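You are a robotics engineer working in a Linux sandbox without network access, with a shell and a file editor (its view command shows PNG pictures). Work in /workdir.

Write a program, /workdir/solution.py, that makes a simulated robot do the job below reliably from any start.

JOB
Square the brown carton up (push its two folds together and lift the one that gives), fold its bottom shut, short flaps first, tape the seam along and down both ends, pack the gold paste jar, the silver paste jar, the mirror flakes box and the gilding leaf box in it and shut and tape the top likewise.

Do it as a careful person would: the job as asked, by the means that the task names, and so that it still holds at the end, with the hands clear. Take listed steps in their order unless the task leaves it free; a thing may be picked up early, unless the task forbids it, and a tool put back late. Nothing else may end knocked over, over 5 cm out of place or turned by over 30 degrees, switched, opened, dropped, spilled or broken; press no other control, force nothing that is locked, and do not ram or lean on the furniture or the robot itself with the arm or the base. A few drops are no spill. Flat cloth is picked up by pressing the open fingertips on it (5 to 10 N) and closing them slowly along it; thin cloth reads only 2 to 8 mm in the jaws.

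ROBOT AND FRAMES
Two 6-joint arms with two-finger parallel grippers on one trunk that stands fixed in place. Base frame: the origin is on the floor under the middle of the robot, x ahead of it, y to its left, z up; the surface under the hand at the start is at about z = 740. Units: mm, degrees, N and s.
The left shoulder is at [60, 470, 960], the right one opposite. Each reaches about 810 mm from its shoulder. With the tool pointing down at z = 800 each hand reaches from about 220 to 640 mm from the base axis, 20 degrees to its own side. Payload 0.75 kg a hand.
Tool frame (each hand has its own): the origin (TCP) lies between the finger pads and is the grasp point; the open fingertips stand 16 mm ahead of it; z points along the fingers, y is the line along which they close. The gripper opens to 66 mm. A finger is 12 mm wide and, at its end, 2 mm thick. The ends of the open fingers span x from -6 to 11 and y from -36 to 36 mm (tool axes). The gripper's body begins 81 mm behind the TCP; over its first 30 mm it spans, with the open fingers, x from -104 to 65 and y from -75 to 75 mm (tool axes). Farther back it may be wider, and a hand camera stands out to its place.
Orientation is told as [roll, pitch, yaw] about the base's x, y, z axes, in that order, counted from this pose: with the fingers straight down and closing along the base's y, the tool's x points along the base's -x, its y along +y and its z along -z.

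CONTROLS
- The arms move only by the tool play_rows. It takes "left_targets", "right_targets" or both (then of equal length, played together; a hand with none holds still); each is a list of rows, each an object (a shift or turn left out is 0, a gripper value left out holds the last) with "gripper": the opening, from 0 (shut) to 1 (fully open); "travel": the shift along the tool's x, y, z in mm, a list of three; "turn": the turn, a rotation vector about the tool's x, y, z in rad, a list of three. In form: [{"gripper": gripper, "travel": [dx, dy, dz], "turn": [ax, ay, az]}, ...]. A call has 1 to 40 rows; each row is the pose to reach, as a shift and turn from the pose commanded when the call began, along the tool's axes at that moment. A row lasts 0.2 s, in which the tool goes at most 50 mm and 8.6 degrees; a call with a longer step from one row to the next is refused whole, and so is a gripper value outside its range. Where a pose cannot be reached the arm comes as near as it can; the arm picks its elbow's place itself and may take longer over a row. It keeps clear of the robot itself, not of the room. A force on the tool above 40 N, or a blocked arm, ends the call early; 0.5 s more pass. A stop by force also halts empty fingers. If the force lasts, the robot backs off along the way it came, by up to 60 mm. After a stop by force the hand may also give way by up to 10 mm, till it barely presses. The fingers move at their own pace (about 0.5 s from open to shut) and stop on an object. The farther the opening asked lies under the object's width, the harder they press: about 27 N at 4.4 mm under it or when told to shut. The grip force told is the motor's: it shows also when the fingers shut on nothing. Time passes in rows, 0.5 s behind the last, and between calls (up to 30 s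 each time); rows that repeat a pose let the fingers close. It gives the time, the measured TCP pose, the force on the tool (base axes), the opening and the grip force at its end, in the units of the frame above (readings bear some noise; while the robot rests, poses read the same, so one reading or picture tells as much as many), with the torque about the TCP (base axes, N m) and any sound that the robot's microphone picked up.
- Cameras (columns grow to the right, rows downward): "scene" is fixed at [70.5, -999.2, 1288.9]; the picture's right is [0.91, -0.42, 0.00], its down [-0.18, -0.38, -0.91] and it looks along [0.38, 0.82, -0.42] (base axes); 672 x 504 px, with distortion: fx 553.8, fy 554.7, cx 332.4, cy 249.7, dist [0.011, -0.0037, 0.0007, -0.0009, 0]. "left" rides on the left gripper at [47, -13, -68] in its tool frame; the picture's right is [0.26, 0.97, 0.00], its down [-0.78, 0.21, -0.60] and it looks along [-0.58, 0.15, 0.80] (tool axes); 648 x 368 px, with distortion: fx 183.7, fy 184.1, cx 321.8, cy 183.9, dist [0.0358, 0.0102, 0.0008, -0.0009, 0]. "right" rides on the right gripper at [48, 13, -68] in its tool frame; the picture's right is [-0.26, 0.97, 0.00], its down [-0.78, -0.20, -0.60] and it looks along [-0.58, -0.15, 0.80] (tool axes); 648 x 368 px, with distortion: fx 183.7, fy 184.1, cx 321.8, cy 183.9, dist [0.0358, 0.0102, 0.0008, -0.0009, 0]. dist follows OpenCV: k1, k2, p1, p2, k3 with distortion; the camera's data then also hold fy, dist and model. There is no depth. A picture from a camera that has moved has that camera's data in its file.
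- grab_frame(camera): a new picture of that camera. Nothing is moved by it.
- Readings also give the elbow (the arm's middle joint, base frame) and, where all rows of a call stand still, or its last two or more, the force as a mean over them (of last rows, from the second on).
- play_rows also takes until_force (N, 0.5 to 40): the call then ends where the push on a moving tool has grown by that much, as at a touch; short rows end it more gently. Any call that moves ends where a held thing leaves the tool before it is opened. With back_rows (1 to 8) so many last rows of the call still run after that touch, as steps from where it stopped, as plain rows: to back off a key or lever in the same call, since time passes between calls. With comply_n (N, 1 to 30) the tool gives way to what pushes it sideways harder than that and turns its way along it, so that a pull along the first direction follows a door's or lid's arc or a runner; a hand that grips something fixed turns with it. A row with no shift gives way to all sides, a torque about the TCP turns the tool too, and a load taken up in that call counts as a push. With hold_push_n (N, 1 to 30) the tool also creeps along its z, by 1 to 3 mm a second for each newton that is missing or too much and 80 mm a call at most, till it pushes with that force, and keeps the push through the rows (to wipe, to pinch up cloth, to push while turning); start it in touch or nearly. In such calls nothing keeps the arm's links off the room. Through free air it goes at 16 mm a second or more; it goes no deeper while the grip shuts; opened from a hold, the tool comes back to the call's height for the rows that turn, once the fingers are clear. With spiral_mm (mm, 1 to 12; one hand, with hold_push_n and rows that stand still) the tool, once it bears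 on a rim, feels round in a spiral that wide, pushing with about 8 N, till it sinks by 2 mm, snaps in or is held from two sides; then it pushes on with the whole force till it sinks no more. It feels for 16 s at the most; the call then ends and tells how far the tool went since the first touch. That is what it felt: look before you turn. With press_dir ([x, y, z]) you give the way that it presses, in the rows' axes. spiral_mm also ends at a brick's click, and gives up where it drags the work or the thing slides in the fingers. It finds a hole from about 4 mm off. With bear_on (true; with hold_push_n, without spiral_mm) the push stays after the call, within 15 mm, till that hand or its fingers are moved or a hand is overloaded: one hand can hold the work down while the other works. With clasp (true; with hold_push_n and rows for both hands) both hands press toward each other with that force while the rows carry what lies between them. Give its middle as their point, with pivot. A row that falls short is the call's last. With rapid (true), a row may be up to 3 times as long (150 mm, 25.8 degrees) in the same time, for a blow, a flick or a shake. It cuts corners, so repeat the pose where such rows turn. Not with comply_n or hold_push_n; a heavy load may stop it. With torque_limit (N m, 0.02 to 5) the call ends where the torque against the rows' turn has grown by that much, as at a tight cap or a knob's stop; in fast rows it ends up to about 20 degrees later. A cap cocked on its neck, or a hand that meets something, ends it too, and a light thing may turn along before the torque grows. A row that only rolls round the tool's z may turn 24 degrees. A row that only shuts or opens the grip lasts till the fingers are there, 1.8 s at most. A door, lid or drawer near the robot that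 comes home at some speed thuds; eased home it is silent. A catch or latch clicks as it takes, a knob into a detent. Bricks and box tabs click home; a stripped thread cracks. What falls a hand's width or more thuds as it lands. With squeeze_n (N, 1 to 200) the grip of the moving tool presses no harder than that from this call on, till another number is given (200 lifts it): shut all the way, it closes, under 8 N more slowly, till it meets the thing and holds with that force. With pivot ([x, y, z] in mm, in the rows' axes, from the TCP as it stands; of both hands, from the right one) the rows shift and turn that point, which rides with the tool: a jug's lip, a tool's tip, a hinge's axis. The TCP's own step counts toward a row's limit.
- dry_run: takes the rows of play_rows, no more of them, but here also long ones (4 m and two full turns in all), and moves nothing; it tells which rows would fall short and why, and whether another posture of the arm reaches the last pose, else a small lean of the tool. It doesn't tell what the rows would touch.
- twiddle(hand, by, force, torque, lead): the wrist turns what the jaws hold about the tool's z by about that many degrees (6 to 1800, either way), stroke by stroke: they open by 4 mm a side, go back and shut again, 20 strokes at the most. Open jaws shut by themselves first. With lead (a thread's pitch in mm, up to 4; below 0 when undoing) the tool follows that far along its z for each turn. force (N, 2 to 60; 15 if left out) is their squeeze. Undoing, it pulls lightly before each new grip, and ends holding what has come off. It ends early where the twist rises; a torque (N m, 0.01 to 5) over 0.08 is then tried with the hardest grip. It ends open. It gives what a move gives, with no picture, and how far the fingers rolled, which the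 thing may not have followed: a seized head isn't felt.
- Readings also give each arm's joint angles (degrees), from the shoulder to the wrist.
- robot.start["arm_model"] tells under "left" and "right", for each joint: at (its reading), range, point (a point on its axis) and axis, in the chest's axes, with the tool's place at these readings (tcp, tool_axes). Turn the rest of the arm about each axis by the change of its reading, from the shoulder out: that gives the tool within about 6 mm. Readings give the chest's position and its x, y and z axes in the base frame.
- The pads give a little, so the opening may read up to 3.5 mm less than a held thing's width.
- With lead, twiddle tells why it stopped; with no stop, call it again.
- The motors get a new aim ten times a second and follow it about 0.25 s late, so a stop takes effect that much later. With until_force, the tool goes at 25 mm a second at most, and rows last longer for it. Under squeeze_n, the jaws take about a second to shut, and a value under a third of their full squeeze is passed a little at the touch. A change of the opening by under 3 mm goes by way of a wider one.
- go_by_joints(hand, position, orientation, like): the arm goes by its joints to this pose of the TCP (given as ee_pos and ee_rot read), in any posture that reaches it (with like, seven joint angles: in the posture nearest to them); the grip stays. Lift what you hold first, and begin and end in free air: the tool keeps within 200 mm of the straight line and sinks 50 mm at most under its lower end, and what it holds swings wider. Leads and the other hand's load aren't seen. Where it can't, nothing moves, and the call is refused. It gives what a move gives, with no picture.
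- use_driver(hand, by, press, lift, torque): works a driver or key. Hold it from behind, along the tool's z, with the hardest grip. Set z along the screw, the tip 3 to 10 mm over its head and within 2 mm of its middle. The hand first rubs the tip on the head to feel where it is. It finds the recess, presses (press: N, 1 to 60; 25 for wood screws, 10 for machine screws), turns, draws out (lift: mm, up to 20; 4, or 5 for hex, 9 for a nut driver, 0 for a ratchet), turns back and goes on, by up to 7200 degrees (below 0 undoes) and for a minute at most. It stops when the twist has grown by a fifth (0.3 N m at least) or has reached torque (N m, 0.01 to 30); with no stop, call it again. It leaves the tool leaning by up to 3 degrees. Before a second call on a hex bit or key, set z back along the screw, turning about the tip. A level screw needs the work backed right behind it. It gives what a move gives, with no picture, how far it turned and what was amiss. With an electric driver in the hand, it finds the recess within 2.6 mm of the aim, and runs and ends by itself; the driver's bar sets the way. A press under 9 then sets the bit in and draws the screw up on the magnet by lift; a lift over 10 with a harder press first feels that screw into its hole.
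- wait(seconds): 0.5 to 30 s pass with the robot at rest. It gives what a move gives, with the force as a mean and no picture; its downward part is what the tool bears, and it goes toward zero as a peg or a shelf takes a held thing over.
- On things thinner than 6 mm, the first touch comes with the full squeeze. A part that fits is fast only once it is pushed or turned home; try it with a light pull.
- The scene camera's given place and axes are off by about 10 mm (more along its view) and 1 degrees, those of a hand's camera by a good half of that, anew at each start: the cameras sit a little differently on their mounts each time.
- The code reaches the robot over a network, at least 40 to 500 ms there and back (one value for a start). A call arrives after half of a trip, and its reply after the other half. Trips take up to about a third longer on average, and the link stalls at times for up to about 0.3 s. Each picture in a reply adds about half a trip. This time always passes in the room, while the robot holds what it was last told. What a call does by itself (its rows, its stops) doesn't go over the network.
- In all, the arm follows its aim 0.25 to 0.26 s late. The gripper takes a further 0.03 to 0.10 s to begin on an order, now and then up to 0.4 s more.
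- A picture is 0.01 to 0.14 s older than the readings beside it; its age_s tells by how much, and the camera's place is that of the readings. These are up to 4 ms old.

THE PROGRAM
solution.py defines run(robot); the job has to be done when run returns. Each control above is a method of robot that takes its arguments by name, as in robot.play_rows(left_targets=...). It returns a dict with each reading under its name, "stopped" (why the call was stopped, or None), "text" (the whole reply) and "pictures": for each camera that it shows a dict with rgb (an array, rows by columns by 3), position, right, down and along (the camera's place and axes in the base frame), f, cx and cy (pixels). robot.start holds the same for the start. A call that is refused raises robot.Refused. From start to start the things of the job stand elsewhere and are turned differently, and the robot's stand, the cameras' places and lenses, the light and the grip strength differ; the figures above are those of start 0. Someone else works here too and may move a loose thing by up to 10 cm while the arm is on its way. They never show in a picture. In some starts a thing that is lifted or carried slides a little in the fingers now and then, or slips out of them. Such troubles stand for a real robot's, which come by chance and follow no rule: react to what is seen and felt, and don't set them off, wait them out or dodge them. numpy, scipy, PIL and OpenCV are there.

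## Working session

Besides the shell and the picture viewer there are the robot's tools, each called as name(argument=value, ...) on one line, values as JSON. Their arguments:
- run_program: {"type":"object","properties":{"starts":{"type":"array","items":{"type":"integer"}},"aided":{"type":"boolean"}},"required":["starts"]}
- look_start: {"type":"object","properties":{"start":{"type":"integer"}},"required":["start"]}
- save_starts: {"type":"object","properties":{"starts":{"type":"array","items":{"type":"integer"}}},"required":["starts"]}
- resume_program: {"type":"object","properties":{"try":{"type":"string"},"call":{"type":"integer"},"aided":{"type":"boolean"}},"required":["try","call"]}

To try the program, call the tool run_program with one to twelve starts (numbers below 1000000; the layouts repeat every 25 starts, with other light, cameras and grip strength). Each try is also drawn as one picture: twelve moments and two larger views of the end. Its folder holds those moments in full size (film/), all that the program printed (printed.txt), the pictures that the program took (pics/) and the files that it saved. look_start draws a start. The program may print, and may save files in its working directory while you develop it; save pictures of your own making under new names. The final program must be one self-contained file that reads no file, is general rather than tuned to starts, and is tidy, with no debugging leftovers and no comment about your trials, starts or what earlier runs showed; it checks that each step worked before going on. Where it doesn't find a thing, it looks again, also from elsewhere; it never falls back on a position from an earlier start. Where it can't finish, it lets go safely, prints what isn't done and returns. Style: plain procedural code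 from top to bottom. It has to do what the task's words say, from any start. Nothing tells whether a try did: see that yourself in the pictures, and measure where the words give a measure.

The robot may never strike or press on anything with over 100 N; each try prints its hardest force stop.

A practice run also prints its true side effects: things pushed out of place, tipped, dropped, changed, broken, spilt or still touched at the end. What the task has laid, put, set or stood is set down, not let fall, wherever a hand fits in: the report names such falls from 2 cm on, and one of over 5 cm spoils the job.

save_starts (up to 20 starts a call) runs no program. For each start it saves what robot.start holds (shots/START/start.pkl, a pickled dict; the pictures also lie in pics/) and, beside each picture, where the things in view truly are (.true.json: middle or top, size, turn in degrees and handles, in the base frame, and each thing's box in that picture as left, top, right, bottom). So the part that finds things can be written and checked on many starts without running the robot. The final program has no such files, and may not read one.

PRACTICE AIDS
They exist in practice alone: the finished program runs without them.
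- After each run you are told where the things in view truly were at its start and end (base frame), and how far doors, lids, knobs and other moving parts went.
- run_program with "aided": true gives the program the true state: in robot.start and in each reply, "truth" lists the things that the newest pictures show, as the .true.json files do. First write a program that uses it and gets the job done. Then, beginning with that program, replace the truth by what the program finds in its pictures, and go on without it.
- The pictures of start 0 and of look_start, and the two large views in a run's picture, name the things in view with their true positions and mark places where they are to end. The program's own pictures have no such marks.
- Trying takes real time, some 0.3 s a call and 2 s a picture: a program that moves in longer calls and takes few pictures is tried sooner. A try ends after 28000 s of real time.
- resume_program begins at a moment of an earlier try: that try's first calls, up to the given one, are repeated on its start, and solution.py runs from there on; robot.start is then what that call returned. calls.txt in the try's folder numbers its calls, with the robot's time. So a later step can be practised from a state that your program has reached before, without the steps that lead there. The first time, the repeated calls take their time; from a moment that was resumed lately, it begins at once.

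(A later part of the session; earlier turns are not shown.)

run_program(starts=[128,143,133,152,155,160,161,166,169,170], aided=true)

```text
start 128: the program ran to its end; ended at 915 s after 461 calls; force stops 0; side effects: kit leaf on the floor; picture: runs/060_start128/film.png
truly, at the start (base frame, mm): brown carton middle [456.0, -247.0, 742.0], turned -28.0 degrees; gold paste jar middle [372.0, -47.0, 758.0], turned 172.0 degrees; brown carton inside top [437.0, -282.0, 813.0], turned -28.0 degrees; silver paste jar middle [566.0, -46.0, 758.0], turned 27.0 degrees; mirror flakes box middle [453.0, -38.0, 757.0], turned -89.0 degrees; gilding leaf box middle [463.0, 127.0, 754.0], turned -19.0 degrees; brown carton left top flap middle [465.0, -164.0, 748.0], turned to 0.0 degrees (shut 90.0, open 0.0); brown carton left bottom flap middle [393.0, -302.0, 748.0], turned to 0.0 degrees (shut 90.0, open 0.0); brown carton front bottom flap middle [418.0, -319.0, 742.0], turned to 0.0 degrees (shut 90.0, open 0.0); brown carton front top flap middle [493.0, -175.0, 742.0], turned to 0.0 degrees (shut 90.0, open 0.0); brown carton back bottom flap middle [542.0, -384.0, 751.0], turned to 0.0 degrees (shut 90.0, open 0.0); brown carton left wall middle [429.0, -233.0, 748.0], turned to 2.0 degrees (shut 90.0, open 0.0); red tape gun middle [501.0, -562.0, 769.0], turned 20.0 degrees; brown carton right bottom flap middle [571.0, -394.0, 744.0], turned to -0.0 degrees (shut 90.0, open 0.0); brown carton back wall middle [580.0, -312.0, 751.0], turned to 178.0 degrees (shut 90.0, open 0.0); brown carton back top flap middle [617.0, -240.0, 751.0], turned to 0.0 degrees (shut 90.0, open 0.0)
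truly, at the end (base frame, mm): brown carton middle [438.0, 106.0, 742.0], turned -103.0 degrees; gold paste jar middle [613.0, 118.0, 758.0], turned 163.0 degrees; brown carton inside top [400.0, 115.0, 813.0], turned -103.0 degrees; silver paste jar middle [588.0, -125.0, 758.0], turned 19.0 degrees; mirror flakes box middle [583.0, 209.0, 757.0], turned -2.0 degrees; gilding leaf box middle [622.0, 546.0, 14.0], turned -57.0 degrees; brown carton left bottom flap middle [371.0, 161.0, 777.0], turned to 0.1 degrees (shut 90.0, open 0.0); brown carton left wall middle [447.0, 144.0, 777.0], turned to 26.8 degrees (shut 90.0, open 0.0); brown carton front bottom flap middle [359.0, 124.0, 742.0], turned to 0.4 degrees (shut 90.0, open 0.0); red tape gun middle [501.0, -562.0, 769.0], turned 20.0 degrees; brown carton left top flap middle [522.0, 127.0, 777.0], turned to -0.5 degrees (shut 90.0, open 0.0); brown carton right wall middle [402.0, -53.0, 774.0], turned to 26.8 degrees (shut 90.0, open 0.0); brown carton right bottom flap middle [327.0, -36.0, 773.0], turned to -0.0 degrees (shut 90.0, open 0.0); brown carton right top flap middle [478.0, -70.0, 773.0], turned to -0.1 degrees (shut 90.0, open 0.0); brown carton back wall middle [411.0, -15.0, 809.0], turned to 153.2 degrees (shut 90.0, open 0.0); brown carton back bottom flap middle [331.0, 2.0, 809.0], turned to 0.3 degrees (shut 90.0, open 0.0)
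truly, parts that move: brown carton left top flap turns from 90 (shut) to 0 (open) degrees: 0 at the start, -1.2 to 0 on the way, -0.5 at the end; brown carton left bottom flap turns from 90 (shut) to 0 (open) degrees: 0 at the start, -0.1 to 0.4 on the way, 0.1 at the end; brown carton front bottom flap turns from 90 (shut) to 0 (open) degrees: 0 at the start, -0.1 to 1.3 on the way, 0.4 at the end; brown carton front top flap turns from 90 (shut) to 0 (open) degrees: 0 at the start, 0 to 0.8 on the way, 0.1 at the end; brown carton back bottom flap turns from 90 (shut) to 0 (open) degrees: 0 at the start, 0 to 0.3 on the way, 0.3 at the end; brown carton left wall turns from 90 (shut) to 0 (open) degrees: 2 at the start, 2 to 100.7 on the way, 26.8 at the end; brown carton right bottom flap turns from 90 (shut) to 0 (open) degrees: -0 at the start, -0.1 to -0 on the way, -0 at the end; brown carton back wall turns from 90 (shut) to 0 (open) degrees: 178 at the start, 79.3 to 178 on the way, 153.2 at the end
Stopped: the carton isn't as it should be. Not done: square the carton up, stand it bottom up, fold the bottom shut, tape the bottom, turn it over, open the top, pack the gold paste jar, pack the silver paste jar, pack the mirror flakes box, pack the gilding leaf box, fold the top shut, tape the top.

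start 143: the program ran to its end; ended at 875 s after 559 calls; force stops 0; side effects: none; picture: runs/060_start143/film.png
truly, at the start (base frame, mm): brown carton middle [431.0, -283.0, 742.0], turned -62.0 degrees; gold paste jar middle [350.0, -65.0, 758.0], turned 168.0 degrees; brown carton inside top [397.0, -302.0, 813.0], turned -62.0 degrees; silver paste jar middle [467.0, -95.0, 758.0], turned 41.0 degrees; mirror flakes box middle [619.0, -156.0, 757.0], turned -67.0 degrees; gilding leaf box middle [578.0, 51.0, 754.0], turned -100.0 degrees; brown carton left bottom flap middle [349.0, -294.0, 748.0], turned to 0.0 degrees (shut 90.0, open 0.0); brown carton front bottom flap middle [360.0, -322.0, 742.0], turned to 0.0 degrees (shut 90.0, open 0.0); brown carton back bottom flap middle [426.0, -445.0, 751.0], turned to 0.0 degrees (shut 90.0, open 0.0); brown carton left wall middle [417.0, -257.0, 748.0], turned to 2.0 degrees (shut 90.0, open 0.0); brown carton right bottom flap middle [444.0, -470.0, 744.0], turned to -0.0 degrees (shut 90.0, open 0.0); brown carton back wall middle [498.0, -407.0, 751.0], turned to 178.0 degrees (shut 90.0, open 0.0); brown carton left top flap middle [485.0, -220.0, 748.0], turned to 0.0 degrees (shut 90.0, open 0.0); brown carton front top flap middle [503.0, -245.0, 742.0], turned to 0.0 degrees (shut 90.0, open 0.0); brown carton back top flap middle [569.0, -368.0, 751.0], turned to 0.0 degrees (shut 90.0, open 0.0); brown carton right top flap middle [580.0, -397.0, 744.0], turned to -0.0 degrees (shut 90.0, open 0.0)
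truly, at the end (base frame, mm): brown carton middle [390.0, 35.0, 787.0], turned -10.0 degrees; brown carton left wall middle [277.0, -17.0, 787.0], turned to 90.3 degrees (shut 90.0, open 0.0); brown carton left top flap middle [312.0, -24.0, 829.0], turned to 90.0 degrees (shut 90.0, open 0.0); brown carton back top flap middle [370.0, -71.0, 833.0], turned to 90.1 degrees (shut 90.0, open 0.0); brown carton front top flap middle [384.0, 0.0, 833.0], turned to 90.3 degrees (shut 90.0, open 0.0); brown carton back wall middle [364.0, -106.0, 787.0], turned to 89.7 degrees (shut 90.0, open 0.0); brown carton back bottom flap middle [370.0, -71.0, 742.0], turned to 90.0 degrees (shut 90.0, open 0.0); brown carton right top flap middle [442.0, -47.0, 829.0], turned to 90.0 degrees (shut 90.0, open 0.0); brown carton right wall middle [477.0, -53.0, 787.0], turned to 90.3 degrees (shut 90.0, open 0.0)
truly, parts that move: brown carton left bottom flap turns from 90 (shut) to 0 (open) degrees: 0 at the start, 0 to 152.7 on the way, 89.7 at the end; brown carton front bottom flap turns from 90 (shut) to 0 (open) degrees: 0 at the start, -2.7 to 90.3 on the way, 90 at the end; brown carton back bottom flap turns from 90 (shut) to 0 (open) degrees: 0 at the start, -9.6 to 90.4 on the way, 90 at the end; brown carton left wall turns from 90 (shut) to 0 (open) degrees: 2 at the start, 2 to 135 on the way, 90.3 at the end; brown carton right bottom flap turns from 90 (shut) to 0 (open) degrees: -0 at the start, -0 to 152.5 on the way, 89.7 at the end; brown carton back wall turns from 90 (shut) to 0 (open) degrees: 178 at the start, 45 to 178 on the way, 89.7 at the end; brown carton left top flap turns from 90 (shut) to 0 (open) degrees: 0 at the start, 0 to 131.3 on the way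, 90 at the end; brown carton front top flap turns from 90 (shut) to 0 (open) degrees: 0 at the start, -95.1 to 90.3 on the way, 90.3 at the end

start 133: the program ran to its end; ended at 924 s after 525 calls; force stops 0; side effects: none; picture: runs/060_start133/film.png
truly, at the start (base frame, mm): brown carton middle [405.0, -260.0, 742.0], turned -90.0 degrees; gold paste jar middle [430.0, 67.0, 758.0], turned 121.0 degrees; brown carton inside top [365.0, -260.0, 813.0], turned -90.0 degrees; silver paste jar middle [321.0, 92.0, 758.0], turned -31.0 degrees; mirror flakes box middle [533.0, 46.0, 757.0], turned -21.0 degrees; gilding leaf box middle [593.0, -94.0, 754.0], turned -74.0 degrees; brown carton back wall middle [405.0, -400.0, 751.0], turned to 178.0 degrees (shut 90.0, open 0.0); brown carton back top flap middle [486.0, -400.0, 751.0], turned to 0.0 degrees (shut 90.0, open 0.0); brown carton back bottom flap middle [324.0, -400.0, 751.0], turned to 0.0 degrees (shut 90.0, open 0.0); brown carton right bottom flap middle [328.0, -430.0, 744.0], turned to -0.0 degrees (shut 90.0, open 0.0); brown carton front top flap middle [486.0, -260.0, 742.0], turned to 0.0 degrees (shut 90.0, open 0.0); brown carton left wall middle [405.0, -230.0, 748.0], turned to 2.0 degrees (shut 90.0, open 0.0); brown carton left top flap middle [482.0, -230.0, 748.0], turned to 0.0 degrees (shut 90.0, open 0.0); brown carton front bottom flap middle [324.0, -260.0, 742.0], turned to 0.0 degrees (shut 90.0, open 0.0); brown carton left bottom flap middle [328.0, -230.0, 748.0], turned to 0.0 degrees (shut 90.0, open 0.0); red tape gun middle [439.0, -626.0, 769.0], turned 10.0 degrees
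truly, at the end (base frame, mm): brown carton middle [390.0, 34.0, 787.0], turned -18.0 degrees; gold paste jar middle [449.0, -21.0, 765.0], turned 144.0 degrees; brown carton inside top [368.0, -34.0, 748.0], turned -18.0 degrees; silver paste jar middle [428.0, -80.0, 765.0], turned -20.0 degrees; mirror flakes box middle [533.0, 46.0, 757.0], turned -21.0 degrees; gilding leaf box middle [595.0, -276.0, 754.0], turned -156.0 degrees; brown carton left top flap middle [270.0, -3.0, 865.0], turned to -0.0 degrees (shut 90.0, open 0.0); brown carton left wall middle [270.0, -3.0, 787.0], turned to 90.4 degrees (shut 90.0, open 0.0); brown carton left bottom flap middle [304.0, -14.0, 746.0], turned to 89.9 degrees (shut 90.0, open 0.0); brown carton back top flap middle [336.0, -131.0, 853.0], turned to -56.7 degrees (shut 90.0, open 0.0); brown carton back wall middle [345.0, -102.0, 787.0], turned to 89.6 degrees (shut 90.0, open 0.0); brown carton back bottom flap middle [356.0, -68.0, 742.0], turned to 90.0 degrees (shut 90.0, open 0.0); brown carton front top flap middle [399.0, 62.0, 854.0], turned to -54.0 degrees (shut 90.0, open 0.0); brown carton front bottom flap middle [379.0, 0.0, 742.0], turned to 90.2 degrees (shut 90.0, open 0.0); brown carton right bottom flap middle [431.0, -54.0, 746.0], turned to 89.9 degrees (shut 90.0, open 0.0); brown carton right top flap middle [465.0, -65.0, 865.0], turned to -0.0 degrees (shut 90.0, open 0.0)
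truly, parts that move: brown carton back wall turns from 90 (shut) to 0 (open) degrees: 178 at the start, 45 to 178 on the way, 89.6 at the end; brown carton back top flap turns from 90 (shut) to 0 (open) degrees: 0 at the start, -102.2 to 0.6 on the way, -56.7 at the end; brown carton back bottom flap turns from 90 (shut) to 0 (open) degrees: 0 at the start, -8.8 to 90.4 on the way, 90 at the end; brown carton right bottom flap turns from 90 (shut) to 0 (open) degrees: -0 at the start, -0 to 155.3 on the way, 89.9 at the end; brown carton front top flap turns from 90 (shut) to 0 (open) degrees: 0 at the start, -98.1 to 1.5 on the way, -54 at the end; brown carton left wall turns from 90 (shut) to 0 (open) degrees: 2 at the start, 2 to 135 on the way, 90.4 at the end; brown carton left top flap turns from 90 (shut) to 0 (open) degrees: 0 at the start, 0 to 0 on the way, -0 at the end; brown carton front bottom flap turns from 90 (shut) to 0 (open) degrees: 0 at the start, -2.3 to 90.4 on the way, 90.2 at the end
Stopped: I can't get at the mirror flakes box. Not done: pack the mirror flakes box, pack the gilding leaf box, fold the top shut, tape the top.

start 152: the program ran to its end; ended at 1131 s after 563 calls; force stops 0; side effects: none; picture: runs/060_start152/film.png
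truly, at the start (base frame, mm): brown carton middle [356.0, -129.0, 742.0], turned -99.0 degrees; gold paste jar middle [399.0, 54.0, 758.0], turned 35.0 degrees; brown carton inside top [317.0, -122.0, 813.0], turned -99.0 degrees; silver paste jar middle [325.0, 143.0, 758.0], turned 152.0 degrees; mirror flakes box middle [587.0, 32.0, 757.0], turned -8.0 degrees; gilding leaf box middle [578.0, 155.0, 754.0], turned -120.0 degrees; brown carton back wall middle [333.0, -267.0, 751.0], turned to 178.0 degrees (shut 90.0, open 0.0); brown carton left wall middle [361.0, -99.0, 748.0], turned to 2.0 degrees (shut 90.0, open 0.0); brown carton front top flap middle [436.0, -142.0, 742.0], turned to 0.0 degrees (shut 90.0, open 0.0); brown carton left top flap middle [437.0, -112.0, 748.0], turned to 0.0 degrees (shut 90.0, open 0.0); brown carton back top flap middle [413.0, -280.0, 751.0], turned to 0.0 degrees (shut 90.0, open 0.0); brown carton front bottom flap middle [276.0, -115.0, 742.0], turned to 0.0 degrees (shut 90.0, open 0.0); brown carton left bottom flap middle [285.0, -86.0, 748.0], turned to 0.0 degrees (shut 90.0, open 0.0); brown carton back bottom flap middle [253.0, -253.0, 751.0], turned to 0.0 degrees (shut 90.0, open 0.0); red tape gun middle [435.0, -527.0, 769.0], turned 1.0 degrees
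truly, at the end (base frame, mm): brown carton middle [384.0, 35.0, 787.0], turned -13.0 degrees; brown carton left wall middle [268.0, -12.0, 787.0], turned to 90.4 degrees (shut 90.0, open 0.0); brown carton left top flap middle [302.0, -20.0, 829.0], turned to 90.0 degrees (shut 90.0, open 0.0); brown carton back top flap middle [358.0, -70.0, 833.0], turned to 90.0 degrees (shut 90.0, open 0.0); brown carton front top flap middle [376.0, 0.0, 833.0], turned to 90.3 degrees (shut 90.0, open 0.0); brown carton back wall middle [350.0, -105.0, 787.0], turned to 89.6 degrees (shut 90.0, open 0.0); brown carton right top flap middle [431.0, -50.0, 829.0], turned to 90.0 degrees (shut 90.0, open 0.0); brown carton right wall middle [466.0, -59.0, 787.0], turned to 90.4 degrees (shut 90.0, open 0.0)
truly, parts that move: brown carton back wall turns from 90 (shut) to 0 (open) degrees: 178 at the start, 45 to 178 on the way, 89.6 at the end; brown carton left wall turns from 90 (shut) to 0 (open) degrees: 2 at the start, 2 to 135 on the way, 90.4 at the end; brown carton front top flap turns from 90 (shut) to 0 (open) degrees: 0 at the start, -94.7 to 90.3 on the way, 90.3 at the end; brown carton left top flap turns from 90 (shut) to 0 (open) degrees: 0 at the start, 0 to 131 on the way, 90 at the end; brown carton back top flap turns from 90 (shut) to 0 (open) degrees: 0 at the start, -100.4 to 90.3 on the way, 90 at the end; brown carton front bottom flap turns from 90 (shut) to 0 (open) degrees: 0 at the start, -1.5 to 90.4 on the way, 90 at the end; brown carton left bottom flap turns from 90 (shut) to 0 (open) degrees: 0 at the start, 0 to 150.6 on the way, 89.7 at the end; brown carton back bottom flap turns from 90 (shut) to 0 (open) degrees: 0 at the start, -9 to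 90.4 on the way, 90 at the end

start 155: the program ran to its end; ended at 1071 s after 645 calls; force stops 0; side effects: none; picture: runs/060_start155/film.png
truly, at the start (base frame, mm): brown carton middle [350.0, -120.0, 742.0], turned -85.0 degrees; gold paste jar middle [514.0, 111.0, 758.0], turned 76.0 degrees; brown carton inside top [310.0, -123.0, 813.0], turned -85.0 degrees; silver paste jar middle [278.0, 116.0, 758.0], turned 64.0 degrees; mirror flakes box middle [611.0, 84.0, 757.0], turned 2.0 degrees; gilding leaf box middle [560.0, -101.0, 754.0], turned -116.0 degrees; brown carton back wall middle [362.0, -259.0, 751.0], turned to 178.0 degrees (shut 90.0, open 0.0); brown carton back top flap middle [443.0, -252.0, 751.0], turned to 0.0 degrees (shut 90.0, open 0.0); brown carton left wall middle [347.0, -90.0, 748.0], turned to 2.0 degrees (shut 90.0, open 0.0); brown carton front top flap middle [431.0, -113.0, 742.0], turned to 0.0 degrees (shut 90.0, open 0.0); brown carton back bottom flap middle [281.0, -266.0, 751.0], turned to 0.0 degrees (shut 90.0, open 0.0); brown carton left top flap middle [424.0, -83.0, 748.0], turned to 0.0 degrees (shut 90.0, open 0.0); brown carton front bottom flap middle [269.0, -126.0, 742.0], turned to 0.0 degrees (shut 90.0, open 0.0); brown carton left bottom flap middle [270.0, -96.0, 748.0], turned to 0.0 degrees (shut 90.0, open 0.0); red tape gun middle [450.0, -538.0, 769.0], turned 3.0 degrees
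truly, at the end (base frame, mm): brown carton middle [389.0, 31.0, 787.0], turned -11.0 degrees; brown carton left wall middle [275.0, -20.0, 787.0], turned to 90.5 degrees (shut 90.0, open 0.0); brown carton left top flap middle [310.0, -27.0, 829.0], turned to 90.0 degrees (shut 90.0, open 0.0); brown carton back top flap middle [368.0, -74.0, 833.0], turned to 90.2 degrees (shut 90.0, open 0.0); brown carton front top flap middle [383.0, -4.0, 833.0], turned to 90.3 degrees (shut 90.0, open 0.0); brown carton back wall middle [361.0, -109.0, 787.0], turned to 89.5 degrees (shut 90.0, open 0.0); brown carton right top flap middle [440.0, -51.0, 829.0], turned to 90.0 degrees (shut 90.0, open 0.0); brown carton right wall middle [475.0, -58.0, 787.0], turned to 90.5 degrees (shut 90.0, open 0.0)
truly, parts that move: brown carton back wall turns from 90 (shut) to 0 (open) degrees: 178 at the start, 45 to 178 on the way, 89.5 at the end; brown carton back top flap turns from 90 (shut) to 0 (open) degrees: 0 at the start, -99 to 90.4 on the way, 90.2 at the end; brown carton left wall turns from 90 (shut) to 0 (open) degrees: 2 at the start, 2 to 135 on the way, 90.5 at the end; brown carton front top flap turns from 90 (shut) to 0 (open) degrees: 0 at the start, -95.6 to 90.3 on the way, 90.3 at the end; brown carton back bottom flap turns from 90 (shut) to 0 (open) degrees: 0 at the start, -10.3 to 90.4 on the way, 90 at the end; brown carton left top flap turns from 90 (shut) to 0 (open) degrees: 0 at the start, 0 to 129.6 on the way, 90 at the end; brown carton front bottom flap turns from 90 (shut) to 0 (open) degrees: 0 at the start, -2.2 to 90.4 on the way, 90 at the end; brown carton left bottom flap turns from 90 (shut) to 0 (open) degrees: 0 at the start, 0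 to 156 on the way, 89.7 at the end

start 160: the program ran to its end; ended at 915 s after 542 calls; force stops 0; side effects: none; picture: runs/060_start160/film.png
truly, at the start (base frame, mm): brown carton middle [395.0, -97.0, 742.0], turned -75.0 degrees; gold paste jar middle [622.0, 70.0, 758.0], turned -94.0 degrees; brown carton inside top [357.0, -107.0, 813.0], turned -75.0 degrees; silver paste jar middle [356.0, 73.0, 758.0], turned 31.0 degrees; mirror flakes box middle [367.0, 219.0, 757.0], turned -1.0 degrees; gilding leaf box middle [528.0, 105.0, 754.0], turned 15.0 degrees; brown carton left bottom flap middle [312.0, -88.0, 748.0], turned to 0.0 degrees (shut 90.0, open 0.0); brown carton front bottom flap middle [317.0, -118.0, 742.0], turned to 0.0 degrees (shut 90.0, open 0.0); brown carton left wall middle [387.0, -68.0, 748.0], turned to 2.0 degrees (shut 90.0, open 0.0); brown carton back bottom flap middle [353.0, -253.0, 751.0], turned to 0.0 degrees (shut 90.0, open 0.0); brown carton back wall middle [432.0, -232.0, 751.0], turned to 178.0 degrees (shut 90.0, open 0.0); brown carton right bottom flap middle [365.0, -281.0, 744.0], turned to -0.0 degrees (shut 90.0, open 0.0); brown carton left top flap middle [462.0, -47.0, 748.0], turned to 0.0 degrees (shut 90.0, open 0.0); brown carton right wall middle [440.0, -261.0, 744.0], turned to 2.0 degrees (shut 90.0, open 0.0); brown carton front top flap middle [474.0, -75.0, 742.0], turned to 0.0 degrees (shut 90.0, open 0.0); brown carton back top flap middle [510.0, -210.0, 751.0], turned to 0.0 degrees (shut 90.0, open 0.0)
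truly, at the end (base frame, mm): brown carton middle [382.0, 38.0, 787.0], turned -14.0 degrees; brown carton left wall middle [265.0, -7.0, 787.0], turned to 90.2 degrees (shut 90.0, open 0.0); brown carton left top flap middle [300.0, -16.0, 829.0], turned to 90.0 degrees (shut 90.0, open 0.0); brown carton back top flap middle [355.0, -67.0, 833.0], turned to 90.1 degrees (shut 90.0, open 0.0); brown carton front top flap middle [373.0, 3.0, 833.0], turned to 90.3 degrees (shut 90.0, open 0.0); brown carton back wall middle [346.0, -102.0, 787.0], turned to 89.8 degrees (shut 90.0, open 0.0); brown carton back bottom flap middle [355.0, -67.0, 742.0], turned to 90.0 degrees (shut 90.0, open 0.0); brown carton right top flap middle [428.0, -48.0, 829.0], turned to 90.0 degrees (shut 90.0, open 0.0); brown carton right wall middle [462.0, -57.0, 787.0], turned to 90.2 degrees (shut 90.0, open 0.0)
truly, parts that move: brown carton left bottom flap turns from 90 (shut) to 0 (open) degrees: 0 at the start, 0 to 153.8 on the way, 89.7 at the end; brown carton front bottom flap turns from 90 (shut) to 0 (open) degrees: 0 at the start, -2.3 to 90.4 on the way, 90 at the end; brown carton left wall turns from 90 (shut) to 0 (open) degrees: 2 at the start, 2 to 135 on the way, 90.2 at the end; brown carton back bottom flap turns from 90 (shut) to 0 (open) degrees: 0 at the start, -9.9 to 90.4 on the way, 90 at the end; brown carton back wall turns from 90 (shut) to 0 (open) degrees: 178 at the start, 45 to 178 on the way, 89.8 at the end; brown carton right bottom flap turns from 90 (shut) to 0 (open) degrees: -0 at the start, -0 to 153.5 on the way, 89.7 at the end; brown carton left top flap turns from 90 (shut) to 0 (open) degrees: 0 at the start, 0 to 126.1 on the way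, 90 at the end; brown carton right wall turns from 90 (shut) to 0 (open) degrees: 2 at the start, 2 to 135 on the way, 90.2 at the end

start 161: the program ran to its end; ended at 1092 s after 637 calls; force stops 0; side effects: none; picture: runs/060_start161/film.png
truly, at the start (base frame, mm): brown carton middle [406.0, -83.0, 742.0], turned -37.0 degrees; gold paste jar middle [437.0, 130.0, 758.0], turned -61.0 degrees; brown carton inside top [382.0, -115.0, 813.0], turned -37.0 degrees; silver paste jar middle [317.0, 242.0, 758.0], turned 62.0 degrees; mirror flakes box middle [636.0, 163.0, 757.0], turned -32.0 degrees; gilding leaf box middle [495.0, 259.0, 754.0], turned 168.0 degrees; brown carton left bottom flap middle [335.0, -127.0, 748.0], turned to 0.0 degrees (shut 90.0, open 0.0); brown carton left wall middle [382.0, -65.0, 748.0], turned to 2.0 degrees (shut 90.0, open 0.0); brown carton front bottom flap middle [357.0, -148.0, 742.0], turned to 0.0 degrees (shut 90.0, open 0.0); brown carton left top flap middle [428.0, -3.0, 748.0], turned to 0.0 degrees (shut 90.0, open 0.0); brown carton front top flap middle [455.0, -18.0, 742.0], turned to 0.0 degrees (shut 90.0, open 0.0); brown carton back bottom flap middle [469.0, -232.0, 751.0], turned to 0.0 degrees (shut 90.0, open 0.0); brown carton back wall middle [518.0, -167.0, 751.0], turned to 178.0 degrees (shut 90.0, open 0.0); brown carton back top flap middle [567.0, -102.0, 751.0], turned to 0.0 degrees (shut 90.0, open 0.0); brown carton right top flap middle [588.0, -123.0, 744.0], turned to -0.0 degrees (shut 90.0, open 0.0); red tape gun middle [426.0, -405.0, 769.0], turned 14.0 degrees
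truly, at the end (base frame, mm): brown carton middle [392.0, 35.0, 787.0], turned -12.0 degrees; brown carton left wall middle [279.0, -14.0, 787.0], turned to 88.9 degrees (shut 90.0, open 0.0); brown carton left top flap middle [314.0, -21.0, 829.0], turned to 89.7 degrees (shut 90.0, open 0.0); brown carton back top flap middle [372.0, -71.0, 833.0], turned to 90.1 degrees (shut 90.0, open 0.0); brown carton front top flap middle [384.0, 0.0, 833.0], turned to 90.0 degrees (shut 90.0, open 0.0); brown carton back wall middle [364.0, -106.0, 787.0], turned to 91.1 degrees (shut 90.0, open 0.0); brown carton front bottom flap middle [384.0, 0.0, 742.0], turned to 90.0 degrees (shut 90.0, open 0.0); brown carton right wall middle [478.0, -57.0, 787.0], turned to 88.9 degrees (shut 90.0, open 0.0); red tape gun middle [430.0, -408.0, 769.0], turned 15.0 degrees
truly, parts that move: brown carton left bottom flap turns from 90 (shut) to 0 (open) degrees: 0 at the start, 0 to 154.9 on the way, 89.7 at the end; brown carton left wall turns from 90 (shut) to 0 (open) degrees: 2 at the start, 2 to 135 on the way, 88.9 at the end; brown carton front bottom flap turns from 90 (shut) to 0 (open) degrees: 0 at the start, -0.1 to 90.4 on the way, 90 at the end; brown carton left top flap turns from 90 (shut) to 0 (open) degrees: 0 at the start, 0 to 129.9 on the way, 89.7 at the end; brown carton front top flap turns from 90 (shut) to 0 (open) degrees: 0 at the start, -89.7 to 90.3 on the way, 90 at the end; brown carton back bottom flap turns from 90 (shut) to 0 (open) degrees: 0 at the start, -9.9 to 90.4 on the way, 90 at the end; brown carton back wall turns from 90 (shut) to 0 (open) degrees: 178 at the start, 45 to 178 on the way, 91.1 at the end; brown carton back top flap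 turns from 90 (shut) to 0 (open) degrees: 0 at the start, -99 to 90.3 on the way, 90.1 at the end

start 166: the program ran to its end; ended at 1086 s after 622 calls; force stops 0; side effects: none; picture: runs/060_start166/film.png
truly, at the start (base frame, mm): brown carton middle [371.0, -129.0, 742.0], turned -69.0 degrees; gold paste jar middle [306.0, 206.0, 758.0], turned -113.0 degrees; brown carton inside top [334.0, -143.0, 813.0], turned -69.0 degrees; silver paste jar middle [565.0, 169.0, 758.0], turned 111.0 degrees; mirror flakes box middle [337.0, 93.0, 757.0], turned 121.0 degrees; gilding leaf box middle [454.0, 64.0, 754.0], turned 109.0 degrees; brown carton back wall middle [421.0, -260.0, 751.0], turned to 178.0 degrees (shut 90.0, open 0.0); brown carton back bottom flap middle [345.0, -289.0, 751.0], turned to 0.0 degrees (shut 90.0, open 0.0); brown carton left wall middle [360.0, -101.0, 748.0], turned to 2.0 degrees (shut 90.0, open 0.0); brown carton front bottom flap middle [295.0, -158.0, 742.0], turned to 0.0 degrees (shut 90.0, open 0.0); brown carton left bottom flap middle [288.0, -128.0, 748.0], turned to 0.0 degrees (shut 90.0, open 0.0); brown carton right wall middle [432.0, -288.0, 744.0], turned to 2.0 degrees (shut 90.0, open 0.0); brown carton right bottom flap middle [359.0, -315.0, 744.0], turned to -0.0 degrees (shut 90.0, open 0.0); brown carton back top flap middle [497.0, -231.0, 751.0], turned to 0.0 degrees (shut 90.0, open 0.0); brown carton front top flap middle [447.0, -100.0, 742.0], turned to 0.0 degrees (shut 90.0, open 0.0); brown carton left top flap middle [433.0, -73.0, 748.0], turned to 0.0 degrees (shut 90.0, open 0.0)
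truly, at the end (base frame, mm): brown carton middle [396.0, 35.0, 787.0], turned -19.0 degrees; brown carton left wall middle [277.0, 0.0, 787.0], turned to 89.6 degrees (shut 90.0, open 0.0); brown carton left top flap middle [311.0, -11.0, 829.0], turned to 90.0 degrees (shut 90.0, open 0.0); brown carton back top flap middle [362.0, -68.0, 833.0], turned to 90.0 degrees (shut 90.0, open 0.0); brown carton front top flap middle [385.0, 1.0, 833.0], turned to 90.3 degrees (shut 90.0, open 0.0); brown carton back wall middle [350.0, -101.0, 787.0], turned to 90.4 degrees (shut 90.0, open 0.0); brown carton back bottom flap middle [362.0, -68.0, 742.0], turned to 90.0 degrees (shut 90.0, open 0.0); brown carton right top flap middle [436.0, -55.0, 829.0], turned to 90.0 degrees (shut 90.0, open 0.0); brown carton right wall middle [469.0, -67.0, 787.0], turned to 89.6 degrees (shut 90.0, open 0.0)
truly, parts that move: brown carton back wall turns from 90 (shut) to 0 (open) degrees: 178 at the start, 45 to 178 on the way, 90.4 at the end; brown carton back bottom flap turns from 90 (shut) to 0 (open) degrees: 0 at the start, -10.3 to 90.4 on the way, 90 at the end; brown carton left wall turns from 90 (shut) to 0 (open) degrees: 2 at the start, 2 to 135 on the way, 89.6 at the end; brown carton front bottom flap turns from 90 (shut) to 0 (open) degrees: 0 at the start, -3.9 to 90.4 on the way, 90 at the end; brown carton left bottom flap turns from 90 (shut) to 0 (open) degrees: 0 at the start, 0 to 153.1 on the way, 89.7 at the end; brown carton right wall turns from 90 (shut) to 0 (open) degrees: 2 at the start, 2 to 135 on the way, 89.6 at the end; brown carton right bottom flap turns from 90 (shut) to 0 (open) degrees: -0 at the start, -0 to 156.4 on the way, 89.7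 at the end; brown carton back top flap turns from 90 (shut) to 0 (open) degrees: 0 at the start, -101.4 to 90.3 on the way, 90 at the end

start 169: the program ran to its end; ended at 1012 s after 525 calls; force stops 0; side effects: none; picture: runs/060_start169/film.png
truly, at the start (base frame, mm): brown carton middle [446.0, -75.0, 742.0], turned -84.0 degrees; gold paste jar middle [464.0, 104.0, 758.0], turned -72.0 degrees; brown carton inside top [406.0, -80.0, 813.0], turned -84.0 degrees; silver paste jar middle [322.0, 161.0, 758.0], turned 116.0 degrees; mirror flakes box middle [536.0, 230.0, 757.0], turned -18.0 degrees; gilding leaf box middle [639.0, 115.0, 754.0], turned 107.0 degrees; brown carton back bottom flap middle [380.0, -223.0, 751.0], turned to 0.0 degrees (shut 90.0, open 0.0); brown carton front bottom flap middle [365.0, -84.0, 742.0], turned to 0.0 degrees (shut 90.0, open 0.0); brown carton left bottom flap middle [365.0, -54.0, 748.0], turned to 0.0 degrees (shut 90.0, open 0.0); brown carton right bottom flap middle [387.0, -253.0, 744.0], turned to -0.0 degrees (shut 90.0, open 0.0); brown carton back wall middle [461.0, -215.0, 751.0], turned to 178.0 degrees (shut 90.0, open 0.0); brown carton left wall middle [442.0, -46.0, 748.0], turned to 2.0 degrees (shut 90.0, open 0.0); brown carton left top flap middle [519.0, -37.0, 748.0], turned to 0.0 degrees (shut 90.0, open 0.0); brown carton back top flap middle [542.0, -206.0, 751.0], turned to 0.0 degrees (shut 90.0, open 0.0); brown carton front top flap middle [527.0, -67.0, 742.0], turned to 0.0 degrees (shut 90.0, open 0.0); red tape gun middle [429.0, -413.0, 769.0], turned 18.0 degrees
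truly, at the end (base frame, mm): brown carton middle [381.0, 39.0, 787.0], turned -14.0 degrees; brown carton left wall middle [265.0, -5.0, 787.0], turned to 89.4 degrees (shut 90.0, open 0.0); brown carton left top flap middle [300.0, -14.0, 829.0], turned to 90.0 degrees (shut 90.0, open 0.0); brown carton back top flap middle [356.0, -66.0, 833.0], turned to 90.2 degrees (shut 90.0, open 0.0); brown carton front top flap middle [373.0, 5.0, 833.0], turned to 90.3 degrees (shut 90.0, open 0.0); brown carton back wall middle [347.0, -100.0, 787.0], turned to 90.6 degrees (shut 90.0, open 0.0); brown carton back bottom flap middle [356.0, -66.0, 742.0], turned to 90.0 degrees (shut 90.0, open 0.0); brown carton right top flap middle [428.0, -47.0, 829.0], turned to 90.0 degrees (shut 90.0, open 0.0); brown carton right wall middle [463.0, -56.0, 787.0], turned to 89.4 degrees (shut 90.0, open 0.0)
truly, parts that move: brown carton back bottom flap turns from 90 (shut) to 0 (open) degrees: 0 at the start, -9.1 to 90.4 on the way, 90 at the end; brown carton front bottom flap turns from 90 (shut) to 0 (open) degrees: 0 at the start, -2.3 to 90.3 on the way, 90 at the end; brown carton left bottom flap turns from 90 (shut) to 0 (open) degrees: 0 at the start, 0 to 151.7 on the way, 89.7 at the end; brown carton right bottom flap turns from 90 (shut) to 0 (open) degrees: -0 at the start, -0 to 149.3 on the way, 89.7 at the end; brown carton back wall turns from 90 (shut) to 0 (open) degrees: 178 at the start, 45 to 178 on the way, 90.6 at the end; brown carton left wall turns from 90 (shut) to 0 (open) degrees: 2 at the start, 2 to 135 on the way, 89.4 at the end; brown carton left top flap turns from 90 (shut) to 0 (open) degrees: 0 at the start, 0 to 127.3 on the way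, 90 at the end; brown carton back top flap turns from 90 (shut) to 0 (open) degrees: 0 at the start, -98.1 to 90.3 on the way, 90.2 at the end

start 170: the program ran to its end; ended at 890 s after 565 calls; force stops 0; side effects: none; picture: runs/060_start170/film.png
truly, at the start (base frame, mm): brown carton middle [438.0, -174.0, 742.0], turned -60.0 degrees; gold paste jar middle [294.0, -27.0, 758.0], turned 60.0 degrees; brown carton inside top [403.0, -194.0, 813.0], turned -60.0 degrees; silver paste jar middle [473.0, 138.0, 758.0], turned -171.0 degrees; mirror flakes box middle [432.0, 3.0, 757.0], turned -130.0 degrees; gilding leaf box middle [560.0, 60.0, 754.0], turned 3.0 degrees; brown carton back bottom flap middle [437.0, -336.0, 751.0], turned to 0.0 degrees (shut 90.0, open 0.0); brown carton back wall middle [508.0, -295.0, 751.0], turned to 178.0 degrees (shut 90.0, open 0.0); brown carton right bottom flap middle [456.0, -360.0, 744.0], turned to -0.0 degrees (shut 90.0, open 0.0); brown carton front bottom flap middle [367.0, -214.0, 742.0], turned to 0.0 degrees (shut 90.0, open 0.0); brown carton back top flap middle [578.0, -254.0, 751.0], turned to 0.0 degrees (shut 90.0, open 0.0); brown carton left bottom flap middle [356.0, -186.0, 748.0], turned to 0.0 degrees (shut 90.0, open 0.0); brown carton right top flap middle [590.0, -282.0, 744.0], turned to -0.0 degrees (shut 90.0, open 0.0); brown carton left wall middle [423.0, -148.0, 748.0], turned to 2.0 degrees (shut 90.0, open 0.0); brown carton front top flap middle [508.0, -133.0, 742.0], turned to 0.0 degrees (shut 90.0, open 0.0); red tape gun middle [436.0, -530.0, 769.0], turned 21.0 degrees
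truly, at the end (base frame, mm): brown carton middle [383.0, 35.0, 787.0], turned -13.0 degrees; brown carton left wall middle [268.0, -12.0, 787.0], turned to 89.8 degrees (shut 90.0, open 0.0); brown carton left top flap middle [302.0, -20.0, 829.0], turned to 89.9 degrees (shut 90.0, open 0.0); brown carton back top flap middle [358.0, -71.0, 833.0], turned to 90.1 degrees (shut 90.0, open 0.0); brown carton front top flap middle [375.0, 0.0, 833.0], turned to 90.2 degrees (shut 90.0, open 0.0); brown carton back wall middle [350.0, -105.0, 787.0], turned to 90.2 degrees (shut 90.0, open 0.0); brown carton back bottom flap middle [358.0, -71.0, 742.0], turned to 90.0 degrees (shut 90.0, open 0.0); brown carton right wall middle [466.0, -59.0, 787.0], turned to 89.8 degrees (shut 90.0, open 0.0)
truly, parts that move: brown carton back bottom flap turns from 90 (shut) to 0 (open) degrees: 0 at the start, -10.6 to 90.4 on the way, 90 at the end; brown carton back wall turns from 90 (shut) to 0 (open) degrees: 178 at the start, 45 to 178 on the way, 90.2 at the end; brown carton right bottom flap turns from 90 (shut) to 0 (open) degrees: -0 at the start, -0.2 to 150.4 on the way, 89.7 at the end; brown carton front bottom flap turns from 90 (shut) to 0 (open) degrees: 0 at the start, -2.8 to 90.3 on the way, 90 at the end; brown carton back top flap turns from 90 (shut) to 0 (open) degrees: 0 at the start, -98.9 to 90.4 on the way, 90.1 at the end; brown carton left bottom flap turns from 90 (shut) to 0 (open) degrees: 0 at the start, 0 to 151.4 on the way, 89.7 at the end; brown carton right top flap turns from 90 (shut) to 0 (open) degrees: -0 at the start, -0 to 129.2 on the way, 89.9 at the end; brown carton left wall turns from 90 (shut) to 0 (open) degrees: 2 at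 the start, 2 to 135 on the way, 89.8 at the end
```

```bash
cd /workdir/dev; ls; wc -l arm.py cam.py room.py see.py go.py items.py flat.py box.py main.py; ./o.sh 060 'TROUBLE|STOPPED|END'
```

```text
a1.py
a10.py
a11.py
a12.py
a13.py
a2.py
a3.py
a4.py
a5.py
a6.py
a7.py
a8.py
a9.py
arm.py
box.py
cam.py
crop.py
dbg.py
dbg2.py
e1.py
e10.py
e11.py
e12.py
e13.py
e14.py
e15.py
e16.py
e17.py
e18.py
e19.py
e2.py
e20.py
e21.py
e22.py
e23.py
e24.py
e25.py
e26.py
e27.py
e28.py
e29.py
e3.py
e30.py
e31.py
e32.py
e33.py
e34.py
e4.py
e5.py
e6.py
e7.py
e8.py
e9.py
ed.py
ends.py
flat.py
g1.py
go.py
h.py
hm.py
items.py
kin.py
lay.py
lib0.py
main.py
mk.sh
mk2.sh
mock.py
mock2.py
mont.py
o.sh
off.py
old
p1.py
p2.py
p3.py
p4.py
p5.py
p6.py
p7.py
p8.py
rd.py
room.py
see.py
t1.py
t10.py
t11.py
t12.py
t13.py
t14.py
t15.py
t2.py
t3.py
t4.py
t5.py
t6.py
t7.py
t8.py
t9.py
tp.py
tp.sh
tq.py
tr.sh
tr2.py
vis0.py
vo.py
x1.py
  312 arm.py
   46 cam.py
  133 room.py
  315 see.py
  214 go.py
  185 items.py
  206 flat.py
  467 box.py
   46 main.py
 1924 total
--- 060_start128
TROUBLE Trouble("the carton isn't as it should be") [('square_up', 1371), ('find_carton', 1002)]
TROUBLE Trouble('there is no room to put the gilding leaf box aside') [('square_up', 1377), ('slide_flat', 1314), ('make_room', 1203), ('put_aside', 1175), ('take_item', 1065), ('plan', 1172)]
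TROUBLE Trouble('there is no room to put the gilding leaf box aside') [('square_up', 1377), ('slide_flat', 1314), ('make_room', 1203), ('put_aside', 1175), ('take_item', 1065), ('plan', 1172)]
TROUBLE Trouble('there is no room to put the gilding leaf box aside') [('square_up', 1377), ('slide_flat', 1314), ('make_room', 1203), ('put_aside', 1175), ('take_item', 1065), ('plan', 1172)]
TROUBLE Trouble("the carton isn't as it should be") [('square_up', 1371), ('find_carton', 1002)]
TROUBLE Trouble("the carton isn't as it should be") [('square_up', 1371), ('find_carton', 1002)]
END C[443 102 -103 27 35 0] B:0,-0,0,0 T:-0,-0,,  real 1283 calls 461 sim 914.5
--- 060_start133
#171 STOPPED shut>crease_short:1553 stopped in row 2 (right hand): the held thing left the tool; the commanded pose is now the measured one
TROUBLE Trouble('the tape gun has slid in the fingers') [('tape_seam', 1774), ('take_gun', 1666), ('g', 1999), ('check_gun', 1628)]
TROUBLE Trouble("I didn't get hold of the silver paste jar") [('pack', 1844), ('take_item', 1084)]
TROUBLE Trouble("I didn't get hold of the silver paste jar") [('pack', 1844), ('take_item', 1084)]
TROUBLE Trouble("I can't get at the mirror flakes box") [('pack', 1844), ('take_item', 1065), ('plan', 1830), ('bring_in_reach', 1131), ('drag', 1116), ('plan_drag', 1112)]
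TROUBLE Trouble("I can't get at the mirror flakes box") [('pack', 1844), ('take_item', 1065), ('plan', 1830), ('bring_in_reach', 1131), ('drag', 1116), ('plan_drag', 1112)]
TROUBLE Trouble("I can't get at the mirror flakes box") [('pack', 1844), ('take_item', 1065), ('plan', 1830), ('bring_in_reach', 1131), ('drag', 1116), ('plan_drag', 1112)]
TROUBLE Trouble("I can't get at the mirror flakes box") [('pack', 1844), ('take_item', 1065), ('plan', 1830), ('bring_in_reach', 1131), ('drag', 1116), ('plan_drag', 1112)]
TROUBLE Trouble("I can't get at the mirror flakes box") [('pack', 1844), ('take_item', 1065), ('plan', 1830), ('bring_in_reach', 1131), ('drag', 1116), ('plan_drag', 1112)]
TROUBLE Trouble("I can't get at the mirror flakes box") [('pack', 1844), ('take_item', 1065), ('plan', 1830), ('bring_in_reach', 1131), ('drag', 1116), ('plan_drag', 1112)]
END C[373 -37 -18 90 47 0] B:90,90,90,90 T:-0,-0,-54,-57 gol[74 37 -68]t0 sil[72 -25 -68]t0 real 1351 calls 525 sim 923.8
--- 060_start143
END C[375 -36 -10 90 47 0] B:,,,90 T:90,90,90,90  real 1335 calls 559 sim 875.0
--- 060_start152
#142 STOPPED shut>crease_short:1553 stopped in row 2 (right hand): the held thing left the tool; the commanded pose is now the measured one
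#145 STOPPED shut>crease_short:1553 stopped in row 2 (right hand): the held thing left the tool; the commanded pose is now the measured one
END C[372 -37 -14 90 47 0] B:,,, T:90,90,90,90  real 1557 calls 563 sim 1130.4
--- 060_start155
#136 STOPPED shut>crease_short:1553 stopped in row 2 (right hand): the held thing left the tool; the commanded pose is now the measured one
TROUBLE Trouble("the tape didn't stick to the carton's end") [('tape_seam', 1775), ('lay_tape', 1758), ('press_on_wall', 1726)]
END C[372 -39 -11 90 47 0] B:,,, T:90,90,90,90  real 1583 calls 645 sim 1070.6
--- 060_start160
#162 STOPPED shut>crease_short:1553 stopped in row 1 (right hand): the held thing left the tool; the commanded pose is now the measured one
END C[368 -32 -14 90 47 0] B:,,,90 T:90,90,90,90 gol[73 -38 -68]t0 real 1379 calls 542 sim 914.5
--- 060_start161
#126 STOPPED shut>crease_short:1553 stopped in row 2 (right hand): the held thing left the tool; the commanded pose is now the measured one
TROUBLE Trouble("the flaps didn't fold down") [('shut_flaps', 1603)]
TROUBLE Trouble("the flaps didn't fold down") [('shut_flaps', 1603)]
END C[371 -34 -12 89 47 0] B:,,90, T:90,90,90,90 gol[71 -41 -68]t0 real 1630 calls 637 sim 1091.8
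--- 060_start166
#134 STOPPED shut>crease_short:1553 stopped in row 2 (right hand): the held thing left the tool; the commanded pose is now the measured one
#148 STOPPED shut>crease_short:1553 stopped in row 2 (right hand): the held thing left the tool; the commanded pose is now the measured one
TROUBLE Trouble("the tape didn't stick to the carton's end") [('tape_seam', 1775), ('lay_tape', 1758), ('press_on_wall', 1726)]
END C[374 -31 -19 90 47 0] B:,,,90 T:90,90,90,90 gol[69 -34 -68]t0 real 1704 calls 622 sim 1085.3
--- 060_start169
#135 STOPPED shut>crease_short:1553 stopped in row 2 (right hand): the held thing left the tool; the commanded pose is now the measured one
END C[364 -31 -14 89 47 0] B:,,,90 T:90,90,90,90  real 1546 calls 525 sim 1010.9
--- 060_start170
END C[372 -37 -14 90 47 0] B:,,,90 T:90,90,90,90 gol[71 -37 -68]t0 real 1365 calls 565 sim 890.3
```

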